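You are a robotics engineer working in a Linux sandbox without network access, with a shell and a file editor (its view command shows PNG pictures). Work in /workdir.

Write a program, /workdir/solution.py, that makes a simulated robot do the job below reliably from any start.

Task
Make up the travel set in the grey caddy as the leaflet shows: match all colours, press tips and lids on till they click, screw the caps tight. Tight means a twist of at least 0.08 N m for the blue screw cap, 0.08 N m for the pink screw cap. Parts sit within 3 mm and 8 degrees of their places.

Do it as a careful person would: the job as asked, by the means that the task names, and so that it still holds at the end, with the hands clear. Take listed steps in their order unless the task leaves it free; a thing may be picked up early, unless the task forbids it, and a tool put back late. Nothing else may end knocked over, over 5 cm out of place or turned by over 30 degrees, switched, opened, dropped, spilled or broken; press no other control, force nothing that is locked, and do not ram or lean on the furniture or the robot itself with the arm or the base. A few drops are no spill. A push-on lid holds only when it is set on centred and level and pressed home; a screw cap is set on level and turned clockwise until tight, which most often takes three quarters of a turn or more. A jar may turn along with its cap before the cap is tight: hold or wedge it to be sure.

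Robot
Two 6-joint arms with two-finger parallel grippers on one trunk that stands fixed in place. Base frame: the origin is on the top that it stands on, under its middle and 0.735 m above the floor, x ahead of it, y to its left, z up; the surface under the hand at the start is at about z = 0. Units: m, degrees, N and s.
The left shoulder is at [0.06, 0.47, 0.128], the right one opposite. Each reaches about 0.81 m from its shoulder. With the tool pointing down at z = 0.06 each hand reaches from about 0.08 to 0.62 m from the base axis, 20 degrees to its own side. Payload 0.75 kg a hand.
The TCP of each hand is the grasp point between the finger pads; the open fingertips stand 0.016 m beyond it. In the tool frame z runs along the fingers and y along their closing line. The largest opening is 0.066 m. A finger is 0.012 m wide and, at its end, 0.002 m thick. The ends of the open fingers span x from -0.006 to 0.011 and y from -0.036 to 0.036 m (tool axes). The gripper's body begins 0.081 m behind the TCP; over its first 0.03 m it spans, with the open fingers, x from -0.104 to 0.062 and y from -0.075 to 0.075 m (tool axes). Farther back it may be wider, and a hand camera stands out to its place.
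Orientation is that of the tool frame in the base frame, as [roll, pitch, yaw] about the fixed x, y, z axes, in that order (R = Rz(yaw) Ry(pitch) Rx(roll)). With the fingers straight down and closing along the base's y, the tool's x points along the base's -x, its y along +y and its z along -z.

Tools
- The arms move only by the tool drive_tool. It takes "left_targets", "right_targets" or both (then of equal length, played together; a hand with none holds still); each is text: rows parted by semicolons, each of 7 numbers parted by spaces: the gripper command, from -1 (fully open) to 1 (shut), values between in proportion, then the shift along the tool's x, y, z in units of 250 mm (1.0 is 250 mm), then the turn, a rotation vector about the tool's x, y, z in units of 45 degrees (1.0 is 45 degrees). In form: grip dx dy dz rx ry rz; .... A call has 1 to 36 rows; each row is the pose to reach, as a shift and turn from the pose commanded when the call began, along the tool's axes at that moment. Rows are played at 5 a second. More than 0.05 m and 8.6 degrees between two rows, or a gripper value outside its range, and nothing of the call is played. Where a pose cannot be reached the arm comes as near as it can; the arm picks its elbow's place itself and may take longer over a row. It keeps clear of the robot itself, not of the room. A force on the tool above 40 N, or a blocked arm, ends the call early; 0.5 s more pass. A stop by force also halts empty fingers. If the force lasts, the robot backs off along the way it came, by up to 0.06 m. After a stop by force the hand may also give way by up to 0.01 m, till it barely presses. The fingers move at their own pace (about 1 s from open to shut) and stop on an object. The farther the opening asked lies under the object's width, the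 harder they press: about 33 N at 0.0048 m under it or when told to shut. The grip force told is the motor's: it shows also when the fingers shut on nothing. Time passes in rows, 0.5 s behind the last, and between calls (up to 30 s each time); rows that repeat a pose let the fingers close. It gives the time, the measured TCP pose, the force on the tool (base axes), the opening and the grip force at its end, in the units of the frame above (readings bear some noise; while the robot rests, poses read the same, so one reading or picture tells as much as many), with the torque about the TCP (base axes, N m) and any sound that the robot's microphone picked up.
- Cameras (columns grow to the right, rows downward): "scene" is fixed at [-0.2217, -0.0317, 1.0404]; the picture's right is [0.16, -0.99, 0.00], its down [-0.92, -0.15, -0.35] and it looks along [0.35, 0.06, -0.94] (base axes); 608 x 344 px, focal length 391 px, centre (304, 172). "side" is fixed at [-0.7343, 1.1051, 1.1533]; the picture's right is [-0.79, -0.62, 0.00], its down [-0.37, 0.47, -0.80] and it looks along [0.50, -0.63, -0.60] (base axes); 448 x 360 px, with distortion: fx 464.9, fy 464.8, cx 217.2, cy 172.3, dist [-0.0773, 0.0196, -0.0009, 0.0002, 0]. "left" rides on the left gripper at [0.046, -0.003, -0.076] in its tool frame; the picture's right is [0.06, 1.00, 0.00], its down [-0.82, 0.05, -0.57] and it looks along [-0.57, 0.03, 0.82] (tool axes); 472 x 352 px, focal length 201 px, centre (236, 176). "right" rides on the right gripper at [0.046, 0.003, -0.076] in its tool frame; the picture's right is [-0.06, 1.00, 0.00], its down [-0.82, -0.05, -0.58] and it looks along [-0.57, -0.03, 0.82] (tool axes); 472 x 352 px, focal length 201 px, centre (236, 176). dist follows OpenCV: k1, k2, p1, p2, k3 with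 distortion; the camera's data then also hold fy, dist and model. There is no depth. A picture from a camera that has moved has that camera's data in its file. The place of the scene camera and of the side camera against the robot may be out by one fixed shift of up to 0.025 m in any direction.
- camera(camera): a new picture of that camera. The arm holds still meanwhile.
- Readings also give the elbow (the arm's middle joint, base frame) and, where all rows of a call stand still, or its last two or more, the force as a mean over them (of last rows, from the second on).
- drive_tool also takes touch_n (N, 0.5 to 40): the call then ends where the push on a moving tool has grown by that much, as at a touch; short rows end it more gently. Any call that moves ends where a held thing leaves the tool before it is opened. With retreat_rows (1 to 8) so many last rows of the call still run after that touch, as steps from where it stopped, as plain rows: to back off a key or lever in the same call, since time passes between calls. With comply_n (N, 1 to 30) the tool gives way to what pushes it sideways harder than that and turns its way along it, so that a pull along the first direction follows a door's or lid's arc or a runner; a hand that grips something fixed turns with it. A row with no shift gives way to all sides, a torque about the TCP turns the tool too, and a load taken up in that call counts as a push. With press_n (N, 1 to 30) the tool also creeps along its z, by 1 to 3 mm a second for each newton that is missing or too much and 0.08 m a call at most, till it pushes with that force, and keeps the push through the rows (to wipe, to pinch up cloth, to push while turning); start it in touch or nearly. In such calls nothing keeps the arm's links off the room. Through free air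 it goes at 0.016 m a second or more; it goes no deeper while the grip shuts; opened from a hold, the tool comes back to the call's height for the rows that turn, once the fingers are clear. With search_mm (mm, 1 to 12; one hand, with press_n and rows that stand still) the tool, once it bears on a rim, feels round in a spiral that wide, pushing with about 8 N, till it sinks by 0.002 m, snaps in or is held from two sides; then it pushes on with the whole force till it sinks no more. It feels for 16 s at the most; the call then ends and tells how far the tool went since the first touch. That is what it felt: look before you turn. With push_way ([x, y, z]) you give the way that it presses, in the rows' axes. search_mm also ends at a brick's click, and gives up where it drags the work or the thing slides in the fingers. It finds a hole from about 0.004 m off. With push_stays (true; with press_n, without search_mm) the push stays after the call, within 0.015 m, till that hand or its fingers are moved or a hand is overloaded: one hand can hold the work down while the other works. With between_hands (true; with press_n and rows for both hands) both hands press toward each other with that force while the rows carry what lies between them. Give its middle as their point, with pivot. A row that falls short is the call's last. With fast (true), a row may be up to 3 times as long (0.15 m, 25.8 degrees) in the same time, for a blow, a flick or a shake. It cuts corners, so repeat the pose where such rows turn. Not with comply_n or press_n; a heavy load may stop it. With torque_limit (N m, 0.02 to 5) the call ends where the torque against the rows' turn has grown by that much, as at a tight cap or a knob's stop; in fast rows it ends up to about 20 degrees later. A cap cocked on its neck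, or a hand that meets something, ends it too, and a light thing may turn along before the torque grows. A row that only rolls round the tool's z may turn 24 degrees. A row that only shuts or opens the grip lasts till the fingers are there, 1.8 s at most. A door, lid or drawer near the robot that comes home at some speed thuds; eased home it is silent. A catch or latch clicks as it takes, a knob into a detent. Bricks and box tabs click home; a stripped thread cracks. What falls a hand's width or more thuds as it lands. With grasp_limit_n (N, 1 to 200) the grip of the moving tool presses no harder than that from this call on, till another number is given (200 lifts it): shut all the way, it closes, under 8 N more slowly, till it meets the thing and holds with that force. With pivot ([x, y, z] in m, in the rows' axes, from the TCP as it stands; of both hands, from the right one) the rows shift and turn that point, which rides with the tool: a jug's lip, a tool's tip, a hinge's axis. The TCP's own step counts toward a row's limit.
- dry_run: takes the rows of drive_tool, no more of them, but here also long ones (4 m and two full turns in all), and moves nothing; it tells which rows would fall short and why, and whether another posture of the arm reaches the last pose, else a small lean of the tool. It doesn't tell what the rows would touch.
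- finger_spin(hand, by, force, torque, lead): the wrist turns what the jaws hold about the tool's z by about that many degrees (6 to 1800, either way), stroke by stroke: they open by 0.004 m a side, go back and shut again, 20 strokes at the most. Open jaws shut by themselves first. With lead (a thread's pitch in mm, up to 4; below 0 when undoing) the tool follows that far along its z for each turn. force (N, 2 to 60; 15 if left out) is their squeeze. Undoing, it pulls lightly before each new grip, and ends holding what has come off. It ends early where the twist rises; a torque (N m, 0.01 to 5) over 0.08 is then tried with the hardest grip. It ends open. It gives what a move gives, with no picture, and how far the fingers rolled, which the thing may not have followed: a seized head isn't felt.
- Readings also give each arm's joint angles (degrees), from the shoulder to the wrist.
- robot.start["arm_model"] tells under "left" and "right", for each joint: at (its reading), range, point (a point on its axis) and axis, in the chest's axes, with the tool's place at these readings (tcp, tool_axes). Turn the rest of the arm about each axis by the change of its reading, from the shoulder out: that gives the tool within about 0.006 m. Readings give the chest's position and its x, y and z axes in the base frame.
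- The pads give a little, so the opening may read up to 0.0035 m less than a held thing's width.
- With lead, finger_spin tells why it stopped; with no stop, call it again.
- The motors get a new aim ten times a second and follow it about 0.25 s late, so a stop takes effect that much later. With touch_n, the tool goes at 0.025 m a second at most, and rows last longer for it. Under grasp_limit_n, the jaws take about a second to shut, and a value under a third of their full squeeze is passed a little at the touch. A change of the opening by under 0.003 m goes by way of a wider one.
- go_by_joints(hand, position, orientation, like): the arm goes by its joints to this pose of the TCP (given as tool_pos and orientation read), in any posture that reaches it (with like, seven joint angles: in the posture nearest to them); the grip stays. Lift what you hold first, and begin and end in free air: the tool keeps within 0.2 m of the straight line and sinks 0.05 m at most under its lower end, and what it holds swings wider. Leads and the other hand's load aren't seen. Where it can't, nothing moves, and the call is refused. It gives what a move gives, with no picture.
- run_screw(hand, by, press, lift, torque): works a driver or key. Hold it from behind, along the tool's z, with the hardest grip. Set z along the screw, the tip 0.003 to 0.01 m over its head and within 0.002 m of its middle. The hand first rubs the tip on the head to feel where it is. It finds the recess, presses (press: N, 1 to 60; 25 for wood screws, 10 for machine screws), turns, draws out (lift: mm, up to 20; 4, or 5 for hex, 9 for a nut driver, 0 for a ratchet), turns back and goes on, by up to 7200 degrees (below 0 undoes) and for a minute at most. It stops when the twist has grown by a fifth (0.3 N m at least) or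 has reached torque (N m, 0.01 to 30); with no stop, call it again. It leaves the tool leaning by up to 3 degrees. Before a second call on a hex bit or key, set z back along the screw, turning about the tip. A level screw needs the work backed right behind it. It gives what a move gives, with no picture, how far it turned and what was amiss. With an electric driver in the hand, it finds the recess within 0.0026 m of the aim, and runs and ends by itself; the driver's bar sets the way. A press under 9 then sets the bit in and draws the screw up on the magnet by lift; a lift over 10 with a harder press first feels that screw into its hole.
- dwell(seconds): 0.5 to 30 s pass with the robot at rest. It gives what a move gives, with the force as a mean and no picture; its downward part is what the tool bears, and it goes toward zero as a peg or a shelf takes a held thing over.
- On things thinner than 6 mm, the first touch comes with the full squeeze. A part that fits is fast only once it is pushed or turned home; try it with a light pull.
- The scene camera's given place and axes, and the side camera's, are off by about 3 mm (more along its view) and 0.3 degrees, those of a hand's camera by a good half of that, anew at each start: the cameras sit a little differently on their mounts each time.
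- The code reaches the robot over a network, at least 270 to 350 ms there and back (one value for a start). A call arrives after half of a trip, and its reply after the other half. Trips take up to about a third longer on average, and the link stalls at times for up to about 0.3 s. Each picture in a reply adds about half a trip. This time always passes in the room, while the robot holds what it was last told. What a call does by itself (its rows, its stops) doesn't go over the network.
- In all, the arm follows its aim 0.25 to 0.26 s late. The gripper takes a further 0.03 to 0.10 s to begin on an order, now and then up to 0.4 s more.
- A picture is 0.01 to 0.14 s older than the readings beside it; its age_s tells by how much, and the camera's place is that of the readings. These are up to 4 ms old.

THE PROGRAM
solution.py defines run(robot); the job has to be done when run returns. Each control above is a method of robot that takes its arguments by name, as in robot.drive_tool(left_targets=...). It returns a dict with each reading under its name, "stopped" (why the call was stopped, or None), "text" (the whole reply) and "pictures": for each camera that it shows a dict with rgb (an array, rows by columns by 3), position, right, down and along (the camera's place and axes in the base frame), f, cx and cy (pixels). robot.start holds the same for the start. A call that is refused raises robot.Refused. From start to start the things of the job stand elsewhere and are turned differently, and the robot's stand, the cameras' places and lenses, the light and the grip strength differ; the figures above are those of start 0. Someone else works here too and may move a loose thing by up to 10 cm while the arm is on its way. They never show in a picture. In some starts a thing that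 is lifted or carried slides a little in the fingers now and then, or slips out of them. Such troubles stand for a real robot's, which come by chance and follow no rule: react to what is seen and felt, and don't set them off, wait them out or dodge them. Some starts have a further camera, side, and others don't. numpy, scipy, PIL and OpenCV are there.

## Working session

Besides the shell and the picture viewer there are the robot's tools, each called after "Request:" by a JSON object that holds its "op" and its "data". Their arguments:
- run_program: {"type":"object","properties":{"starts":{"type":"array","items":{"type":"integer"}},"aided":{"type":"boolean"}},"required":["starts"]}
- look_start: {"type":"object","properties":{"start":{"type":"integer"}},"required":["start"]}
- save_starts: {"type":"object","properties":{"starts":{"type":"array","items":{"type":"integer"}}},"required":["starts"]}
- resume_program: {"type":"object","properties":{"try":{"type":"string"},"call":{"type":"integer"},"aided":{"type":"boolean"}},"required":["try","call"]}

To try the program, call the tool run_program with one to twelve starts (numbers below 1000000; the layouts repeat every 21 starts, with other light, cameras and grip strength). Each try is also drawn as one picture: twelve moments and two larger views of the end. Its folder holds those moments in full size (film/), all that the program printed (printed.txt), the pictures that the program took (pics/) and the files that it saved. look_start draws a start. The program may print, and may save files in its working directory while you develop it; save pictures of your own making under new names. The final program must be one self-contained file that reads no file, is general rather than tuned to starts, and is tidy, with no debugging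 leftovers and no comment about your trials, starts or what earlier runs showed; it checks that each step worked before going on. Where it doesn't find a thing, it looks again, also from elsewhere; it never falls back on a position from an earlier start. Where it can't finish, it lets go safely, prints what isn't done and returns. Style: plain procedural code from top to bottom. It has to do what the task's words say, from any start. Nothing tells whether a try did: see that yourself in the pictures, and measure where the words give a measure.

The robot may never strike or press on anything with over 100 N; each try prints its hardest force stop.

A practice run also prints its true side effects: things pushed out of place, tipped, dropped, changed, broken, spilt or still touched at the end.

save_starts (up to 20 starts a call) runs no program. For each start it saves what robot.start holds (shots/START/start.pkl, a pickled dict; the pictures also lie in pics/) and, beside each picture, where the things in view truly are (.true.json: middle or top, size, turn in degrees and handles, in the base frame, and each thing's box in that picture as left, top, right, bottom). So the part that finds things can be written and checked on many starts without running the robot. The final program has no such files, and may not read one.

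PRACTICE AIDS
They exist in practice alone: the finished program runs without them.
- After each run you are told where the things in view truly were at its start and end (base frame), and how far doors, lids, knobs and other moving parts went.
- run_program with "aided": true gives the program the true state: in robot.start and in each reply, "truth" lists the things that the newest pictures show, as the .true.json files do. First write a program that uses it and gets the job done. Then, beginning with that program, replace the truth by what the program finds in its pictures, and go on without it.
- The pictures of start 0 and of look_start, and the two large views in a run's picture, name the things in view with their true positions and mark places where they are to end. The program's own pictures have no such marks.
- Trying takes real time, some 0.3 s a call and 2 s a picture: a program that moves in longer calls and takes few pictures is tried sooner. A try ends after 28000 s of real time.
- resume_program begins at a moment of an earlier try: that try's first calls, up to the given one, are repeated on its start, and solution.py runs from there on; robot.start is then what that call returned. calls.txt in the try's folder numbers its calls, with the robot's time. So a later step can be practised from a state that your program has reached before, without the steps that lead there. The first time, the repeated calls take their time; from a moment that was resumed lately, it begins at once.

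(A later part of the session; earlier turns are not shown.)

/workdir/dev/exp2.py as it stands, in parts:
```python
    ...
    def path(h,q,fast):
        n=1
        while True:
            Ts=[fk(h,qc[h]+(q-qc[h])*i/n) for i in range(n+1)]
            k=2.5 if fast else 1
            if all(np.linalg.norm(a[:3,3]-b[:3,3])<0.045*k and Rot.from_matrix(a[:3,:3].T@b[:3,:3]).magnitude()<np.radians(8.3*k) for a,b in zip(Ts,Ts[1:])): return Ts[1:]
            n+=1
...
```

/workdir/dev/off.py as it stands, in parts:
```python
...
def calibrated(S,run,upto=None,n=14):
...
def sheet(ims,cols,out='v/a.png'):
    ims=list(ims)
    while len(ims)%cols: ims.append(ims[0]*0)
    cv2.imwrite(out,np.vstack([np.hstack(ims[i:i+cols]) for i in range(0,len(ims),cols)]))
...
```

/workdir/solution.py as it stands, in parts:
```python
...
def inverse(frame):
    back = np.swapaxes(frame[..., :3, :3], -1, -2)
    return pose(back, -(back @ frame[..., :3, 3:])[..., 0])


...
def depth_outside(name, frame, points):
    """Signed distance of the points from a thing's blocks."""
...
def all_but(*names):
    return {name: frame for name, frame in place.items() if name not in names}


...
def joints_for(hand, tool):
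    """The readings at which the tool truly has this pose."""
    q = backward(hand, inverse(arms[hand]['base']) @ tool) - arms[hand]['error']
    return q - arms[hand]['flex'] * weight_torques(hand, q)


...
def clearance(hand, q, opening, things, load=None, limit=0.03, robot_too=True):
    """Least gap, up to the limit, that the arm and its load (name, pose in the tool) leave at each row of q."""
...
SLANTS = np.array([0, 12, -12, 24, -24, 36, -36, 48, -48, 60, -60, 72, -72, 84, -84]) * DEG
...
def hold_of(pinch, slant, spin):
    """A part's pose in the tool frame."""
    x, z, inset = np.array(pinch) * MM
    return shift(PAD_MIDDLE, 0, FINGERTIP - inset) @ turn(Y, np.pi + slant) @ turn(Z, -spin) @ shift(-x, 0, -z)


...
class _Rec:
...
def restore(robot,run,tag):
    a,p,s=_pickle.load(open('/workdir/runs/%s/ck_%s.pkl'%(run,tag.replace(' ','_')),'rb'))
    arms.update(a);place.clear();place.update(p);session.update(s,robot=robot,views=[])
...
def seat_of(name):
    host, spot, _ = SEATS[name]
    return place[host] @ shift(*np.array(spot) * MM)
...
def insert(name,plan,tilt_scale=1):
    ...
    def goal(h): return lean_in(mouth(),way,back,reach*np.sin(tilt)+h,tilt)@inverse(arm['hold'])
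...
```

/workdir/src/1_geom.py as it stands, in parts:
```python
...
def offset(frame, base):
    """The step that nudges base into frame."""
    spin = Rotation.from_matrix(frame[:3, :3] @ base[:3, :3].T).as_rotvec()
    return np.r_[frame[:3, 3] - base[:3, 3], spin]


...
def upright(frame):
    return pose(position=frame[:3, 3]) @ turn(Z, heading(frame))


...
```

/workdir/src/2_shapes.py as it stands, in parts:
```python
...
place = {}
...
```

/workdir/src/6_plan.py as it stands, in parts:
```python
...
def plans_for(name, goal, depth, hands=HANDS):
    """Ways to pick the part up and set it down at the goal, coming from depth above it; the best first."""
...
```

```bash
cd /workdir && for s in 1 3; do echo == $s; grep -E "hover|dip|slide|straight|seen|bottom|>|seated|NO PLAN|press |gripped" runs/014_start$s/dbg.txt | cut -c1-130 | sed 's/  */ /g'; done
```

```text
== 1
[59 87] gripped 24.80
[69 100] hover [-3.45 0.33 3.84 0.07 9.22 -0.08]
[70 101] dip [-1.85 0.55 0.78 0.03 8.66 0.17] [ 0.5 -0.1 0.4]
[71 103] slide [ 0.3 0.2 -0.92 0.22 8.79 -0.32] [-3.4 3.6 4.4]
[72 105] straight [ 1.34 0.38 -3.82 0.49 -0.32 -0.06] [ 0.3 -4.6 -0.3]
[74 107] seen [-0.14 -0.51 -4.65 0.12 -0.54 0.35]
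[82 118] bottom [ -0.07 -0.14 -20.39 0.24 -0.05 0.25]
[86 122] seated blue bottle [-0.71 -0.49 1.88 -0.67 -0.23 -0.59] [0.008, 0.074]
[94 133] gripped 24.80
[101 143] hover [-2.41 0.4 6.55 -0.05 8.9 0.12]
[102 146] dip [-2.33 0.36 -0.58 -0.05 8.9 -0.23] [-0.2 -1. 1.1]
[103 147] slide [ 0.77 -0.35 -0.6 0.24 8.75 -0.45] [-1.1 -0.1 5.8]
[104 150] straight [ 0.41 0.02 -6.41 0.3 -0.07 -0.4 ] [-0.5 -6.3 0.4]
[106 151] seen [ 0.12 0.13 -6.71 0.18 -0.21 -0.14]
[114 162] bottom [ 0.13 -0.64 -20.04 -0.15 -0.12 -0.36]
[118 167] seated pink bottle [-0.29 -0.46 1.92 -0.53 -0.67 -0.05] [0.008, 0.074]
[127 180] gripped 9.20
[137 192] hover [-0.97 -0.02 3.78 -0.14 12.79 -0.12]
[138 194] dip [-1.9 0.66 -1.91 0.03 13.05 -0.02] [ 0.4 -1.3 1.1]
[139 196] slide [ 1.86 0.62 -3.06 0.03 12.52 0.35] [ 0.4 3.2 -0.6]
[140 198] straight [ 1.03 0.63 -5.87 0.07 -0.1 -0.06] [ 0.1 -4.6 0.2]
[142 199] seen [-1. 0.45 -6.11 1.14 3.86 -0.44]
[144 203] > drive_tool heard: snap
[146 204] bottom [ 2.35 -0.33 -9.15 -0.14 0.44 -0.25]
[147 206] press 8 [-0.09 -0.01 -8.88 0.33 -0.04 -0.26] [ 1.3 -3.6 6.9]
[148 208] press 12 [-0.12 0.03 -8.97 0.59 -0.22 -0.42] [-0.1 -2.7 16.1]
[149 210] press 16 [-0.7 0.02 -9.19 0.58 0.09 -0.53] [-0.5 -1.8 17.4]
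[150 211] press 20 [-0.64 0.26 -9.29 0.67 0.07 -0.52] [ 0. -2.2 23. ]
[151 213] press 25 [-0.11 0.08 -9.18 0.74 -0.06 -0.5 ] [-1. -3.5 29.2]
[152 215] press 30 [-0.21 0.1 -9.18 0.74 -0.06 -0.6 ] [-1. -5. 33.3]
[157 220] seated blue tip [ 4.65 -0.04 -1.92 0.8 0.97 -0.52] [0.067, 0.091]
[157 220] NO PLAN case
[168 238] gripped 27.80
[175 248] hover [1.45 0.12 4.37 0.02 7.04 0.17]
[176 250] dip [ 2.06 0.33 0.5 -0.28 6.96 0.21] [-2.1 -1.3 8.5]
[177 252] slide [-1.89 -1.03 -0.9 -0.28 7.25 -0.88] [ 0.6 -1.2 -1.2]
[178 254] straight [-1.99 0.61 -2.22 0.06 0.56 -0.2 ] [-0.7 -3.3 0.2]
[180 256] seen [-1.07 0.05 -4.6 1.03 0.73 -0.42]
[183 260] > drive_tool heard: snap
[184 260] bottom [-0.68 -1.18 -8.31 0.63 1.08 -0.59]
[185 262] press 8 [-0.47 0.9 -8.32 0.72 0.49 0.77] [-2.1 -0.7 13.1]
[186 264] press 12 [ 0.02 1.88 -8.43 0.82 0.34 1.15] [-3.5 0.6 21.4]
[187 266] press 16 [ 0.48 2.89 -8.9 1.3 0.32 1.56] [-5.2 2.5 22.6]
[188 268] press 20 [ 1.04 4.06 -9.74 1.67 0.11 2.11] [-5.6 -1.2 30.4]
[189 269] > drive_tool stops so far: 1, the hardest at 45 N | stopped in row 4 (right hand): the force on the tool passed its l
<run_path>.Trouble: the right arm was stopped: stopped in row 4 (right hand): the force on the tool passed its limit at 45 N (the 
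== 3
[56 85] gripped 24.80
[64 97] hover [-2.02 0.26 5.87 0.07 9.06 -0.16]
[65 99] dip [-2.08 -0.66 -1.34 -0.29 8.88 0.2 ] [ 0.5 -2.4 5.2]
[66 100] slide [ 0.24 -0.51 -1.28 -0.51 8.55 0.55] [1. 5.5 1.4]
[67 103] straight [ 1.09 -0.76 -7.62 -0.94 -0.17 0.37] [ 3.2 -6.2 -1. ]
[69 104] seen [-1.09 -0.64 -7.65 -1.73 1.25 0.36]
[77 115] bottom [ -0.17 0.54 -20.88 0.15 -0.17 0.06]
[81 120] seated blue bottle [-0.55 -0.21 1.46 -0.06 0.28 0.21] [0.008, 0.074]
[90 133] gripped 24.80
[100 145] hover [-0.78 1.46 9.4 0.29 8.61 -0.09]
[101 147] dip [-0.79 -0.3 -2.27 -0.13 8.61 -0.07] [ 0.8 -3.3 3.2]
[102 149] slide [ 0.5 -0.19 -1.97 -0.51 8.82 0.33] [2. 3.1 0.8]
[103 151] straight [ 0.47 -0.8 -8.17 -0.78 -0.15 0.14] [ 3.4 -6.3 -0.4]
[105 153] seen [-0.86 0.09 -7.72 0.18 0.44 -0.18]
[113 164] bottom [ 0.18 -0.12 -20.62 -0.29 0.16 -0.4 ]
[117 169] seated pink bottle [-0.19 0.08 2.07 -0.24 -0.01 -0.31] [0.008, 0.074]
[128 185] gripped 9.30
[137 197] hover [-2.24 -0.18 3.33 -0.18 13.1 -0.14]
[138 199] dip [ 1.08 0.16 -3.49 -0.1 12.7 0.13] [0.4 0.2 1.7]
[139 201] slide [ 3.08 0.68 -4.19 0.07 12.31 -0.11] [ 1.5 -7.8 0.4]
[140 203] straight [ 5.59 0.54 -4.74 0.15 -1.06 -0.09] [-1.3 5.4 0.6]
[142 205] seen [-0.37 -0.43 -4.48 -0.96 -1.2 0.49]
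[144 208] > drive_tool heard: snap
[146 210] bottom [-0.45 -0.14 -8.05 0.97 -1.27 0.18]
[147 212] press 8 [ 0.81 0.24 -7.97 -0.13 -0.04 0.06] [ 1.4 -3.5 6.6]
[148 214] press 12 [ 1.22 0.37 -8.07 0.06 -0.02 0.2 ] [ 1.4 -3.8 12.9]
[149 215] press 16 [ 2.4 0.1 -8.26 0.27 -0.11 0.14] [ 0.8 -0.3 16.3]
[150 217] press 20 [ 2.31 0.07 -8.36 0.18 -0.11 -0.03] [ 0.4 -4.7 20.5]
[151 219] press 25 [ 2.11 0.11 -8.06 0.18 -0.11 -0.03] [ 1.3 -3.3 27.1]
[152 220] press 30 [ 3.86 0.15 -8.62 0.2 -0.52 0.07] [ 0.7 -0.2 26.6]
```

View /workdir/runs/014_start2/film.png

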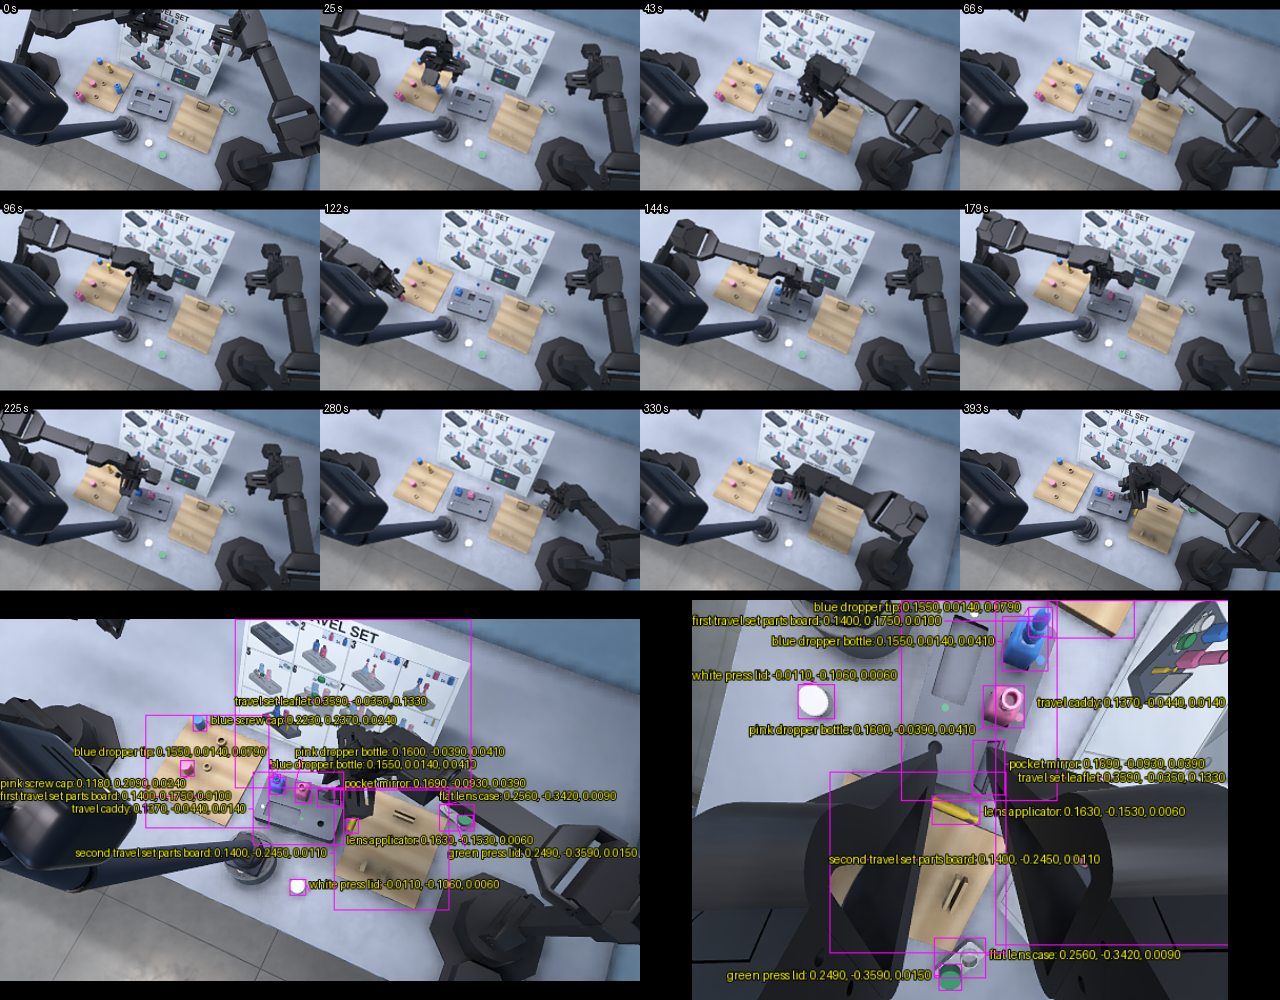

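```bash
cd /workdir && cat > t34.py <<'E'
import sys;sys.path.insert(0,'dev')
from off import *
import solution as S
S.restore(None,'014_start2','blue tip')
name='case';goal=S.seat_of(name)
width=0.024
finger = S.FINGER_BALLS + [0, width / 2, 0, 0]
balls = np.vstack([finger, finger * [1, -1, 1, 1], S.HAND_BALLS])
holds=S.hold_of((18,13,3),S.SLANTS[:3,None],np.arange(0,360,30)*S.DEG)
print((S.depth_outside(name, holds, balls[:, :3]) - balls[:, 3]).min(-1)*1000)
for hand in S.HANDS:
  for k in range(12):
    d=goal@S.inverse(holds[0,k]);q=S.joints_for(hand,d)
    print(hand,k*30,q/S.DEG,{n:round(float(S.clearance(hand,q,0.029,{n:T},None,0.01,False)[0]*1000),1) for n,T in S.all_but(name).items() if n!=hand+' base' and S.clearance(hand,q,0.029,{n:T},None,0.01,False)[0]<0.009} if np.isfinite(q).all() else '')
E
python t34.py
```

```text
[[0.36 0.36 0.36 0.36 0.36 0.36 0.36 0.36 0.36 0.36 0.36 0.36]
 [0.32 0.32 0.32 0.32 0.32 0.32 0.32 0.32 0.32 0.32 0.32 0.32]
 [0.32 0.32 0.32 0.32 0.32 0.32 0.32 0.32 0.32 0.32 0.32 0.32]]
left 0 [84.52 36.26 71.43 -1.2  73.05 -3.38] {'caddy': 1.8, 'pink bottle': 8.5}
left 30 [84.37 36.19 71.56 -1.16 72.99 26.47] {'caddy': 1.8, 'pink bottle': 6.9}
left 60 [84.26 35.99 71.92 -1.14 72.8  56.35] {'caddy': 1.8}
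left 90 [84.22 35.71 72.4  -1.13 72.56 86.31] {'caddy': 1.8}
left 120 [ 84.26  35.44  72.88  -1.14  72.31 116.35] {'caddy': 1.8}
left 150 [ 84.37  35.24  73.23  -1.16  72.13 146.47] {'caddy': 1.8, 'pink bottle': 6.2}
left 180 [  84.52   35.16   73.36   -1.2    72.07 -183.37] {'caddy': 1.8, 'pink bottle': 8.5}
left 210 [  84.67   35.24   73.23   -1.23   72.13 -153.21] {'caddy': 1.8, 'pink bottle': 6.4}
left 240 [  84.78   35.44   72.88   -1.26   72.31 -123.1 ] {'mast': -4.8, 'caddy': 1.8}
left 270 [ 84.82  35.71  72.4   -1.27  72.56 -93.06] {'mast': 4.5, 'caddy': 1.8}
left 300 [ 84.78  35.99  71.92  -1.26  72.8  -63.11] {'caddy': 1.8}
left 330 [ 84.67  36.19  71.56  -1.23  72.98 -33.22] {'caddy': 1.8, 'pink bottle': 6.0}
right 0 [ 82.59  21.64  95.56   1.63  62.86 169.68] {'caddy': 1.8, 'pink bottle': 8.5}
right 30 [ 82.43  21.74  95.38   1.66  62.95 139.51] {'caddy': 1.8, 'pink bottle': 6.9}
right 60 [ 82.33  21.94  95.07   1.69  63.1  109.41] {'caddy': 1.8}
right 90 [82.33 22.17 94.7   1.69 63.28 79.4 ] {'caddy': 1.8}
right 120 [82.41 22.38 94.37  1.67 63.44 49.49] {'caddy': 1.8}
right 150 [82.56 22.51 94.16  1.64 63.54 19.65] {'caddy': 1.8, 'pink bottle': 6.2}
right 180 [ 82.74  22.52  94.15   1.6   63.55 -10.16] {'caddy': 1.8, 'pink bottle': 8.5}
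right 210 [ 82.9   22.41  94.32   1.57  63.47 -39.99] {'caddy': 1.8, 'pink bottle': 6.4}
right 240 [ 83.    22.21  94.64   1.55  63.31 -69.88] {'mast': -4.8, 'caddy': 1.8}
right 270 [ 83.01  21.98  95.01   1.55  63.13 -99.87] {'mast': 4.5, 'caddy': 1.8}
right 300 [  82.93   21.78   95.34    1.56   62.97 -129.96] {'caddy': 1.8}
right 330 [  82.77   21.65   95.54    1.59   62.87 -160.12] {'caddy': 1.8, 'pink bottle': 6.0}
```

```bash
cd /workdir && cat >> t34.py <<'E'
print(S.place['case'],goal, len(S.plans_for('case',goal,0.008)))
print(S.place['caddy'][:3,:3]@S.place['caddy'][:3,:3].T-np.eye(3), S.offset(S.place['caddy'],S.upright(S.place['caddy']))/S.DEG)
for hand in S.HANDS:
  for k in range(0,12,3):
    d=S.place['case']@S.inverse(holds[0,k]);q=S.joints_for(hand,d)
    print(hand,k*30,q/S.DEG,{n:round(float(S.clearance(hand,q,0.029,{n:T},None,0.01,False)[0]*1000),1) for n,T in S.all_but(name).items() if n!=hand+' base' and S.clearance(hand,q,0.029,{n:T},None,0.01,False)[0]<0.009} if np.isfinite(q).all() else '', S.clearance(hand,q,0.029,{},None,0.02,True) if np.isfinite(q).all() else '')
E
python t34.py | tail -24
```

```text
right 180 [ 82.74  22.52  94.15   1.6   63.55 -10.16] {'caddy': 1.8, 'pink bottle': 8.5}
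right 210 [ 82.9   22.41  94.32   1.57  63.47 -39.99] {'caddy': 1.8, 'pink bottle': 6.4}
right 240 [ 83.    22.21  94.64   1.55  63.31 -69.88] {'mast': -4.8, 'caddy': 1.8}
right 270 [ 83.01  21.98  95.01   1.55  63.13 -99.87] {'mast': 4.5, 'caddy': 1.8}
right 300 [  82.93   21.78   95.34    1.56   62.97 -129.96] {'caddy': 1.8}
right 330 [  82.77   21.65   95.54    1.59   62.87 -160.12] {'caddy': 1.8, 'pink bottle': 6.0}
[[-0.34  0.94  0.    0.26]
 [-0.94 -0.34  0.   -0.34]
 [ 0.    0.    1.    0.  ]
 [ 0.    0.    0.    1.  ]] [[ 0.1   0.99 -0.01  0.11]
 [-0.99  0.1  -0.   -0.02]
 [-0.    0.01  1.    0.02]
 [ 0.    0.    0.    1.  ]] 0
[[-0. -0. -0.]
 [-0.  0.  0.]
 [-0.  0.  0.]] [ 0.    0.    0.    0.1  -0.38 -0.  ]
left 0 [nan nan nan nan nan nan]  
left 90 [nan nan nan nan nan nan]  
left 180 [nan nan nan nan nan nan]  
left 270 [nan nan nan nan nan nan]  
right 0 [ 28.91 -11.08 144.64   2.08  46.55 141.56] {} [0.02]
right 90 [ 28.83 -10.38 143.94   2.09  46.66  51.48] {} [0.02]
right 180 [ 29.79 -10.32 143.88   1.98  46.67 -37.5 ] {} [0.02]
right 270 [  29.89  -11.02  144.58    1.97   46.56 -127.4 ] {} [0.02]
```

```bash
cd /workdir && cat > t34.py <<'E'
import sys;sys.path.insert(0,'dev')
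from off import *
import solution as S
S.restore(None,'014_start2','blue tip')
name='case';goal=S.seat_of(name)
o=S.cheapest
def ch(hand,tools,op,th):
    r=o(hand,tools,op,th);print(hand,tools.shape,np.isfinite(r[0]).sum());return r
S.cheapest=ch
print(len(S.plans_for('case',goal,0.008)))
print(S.place.keys())
E
python t34.py | tail -24; grep -n "def place\|def turn\|def goal\|def kind" solution.py
```

```text
left (168, 4, 4, 4) 0
right (168, 4, 4, 4) 105
right (168, 3, 4, 4) 0
left (168, 4, 4, 4) 0
right (168, 4, 4, 4) 93
right (168, 3, 4, 4) 0
0
dict_keys(['table', 'wall', 'mast foot', 'mast', 'left base', 'right base', 'leaflet', 'caddy', 'blue bottle', 'pink bottle', 'case', 'mirror', 'applicator', 'blue tip', 'blue cap', 'pink tip', 'pink cap', 'white lid', 'green lid', 'left board', 'right board'])
30:def turn(axis, angle):
887:def kind(name):
1173:    def goal(h): return lean_in(mouth(),way,back,reach*np.sin(tilt)+h,tilt)@inverse(arm['hold'])
```

```bash
cd /workdir && cat > t35.py <<'E'
import sys;sys.path.insert(0,'dev')
from off import *
import solution as S
log,V=calibrated(S,'014_start2')
by={v['call']:v for v in V}
def crop(v,box=(176,96,296,216),sc=3):
    im=cv2.resize(v['raw'][box[1]:box[3],box[0]:box[2],::-1],None,fx=sc,fy=sc,interpolation=cv2.INTER_CUBIC);cv2.putText(im,str(v['call']),(2,12),0,0.45,(0,0,255));return im
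sheet([crop(by[c],(176,120,296,240)) for c in (112,114,116,119,121,124,133,146,213,218,249,253)],4)
E
python t35.py
```

```text
014_start2 miss [0.76 2.2  3.26 2.02 1.32 2.79 2.24 2.06 2.64 1.55 0.94]
```

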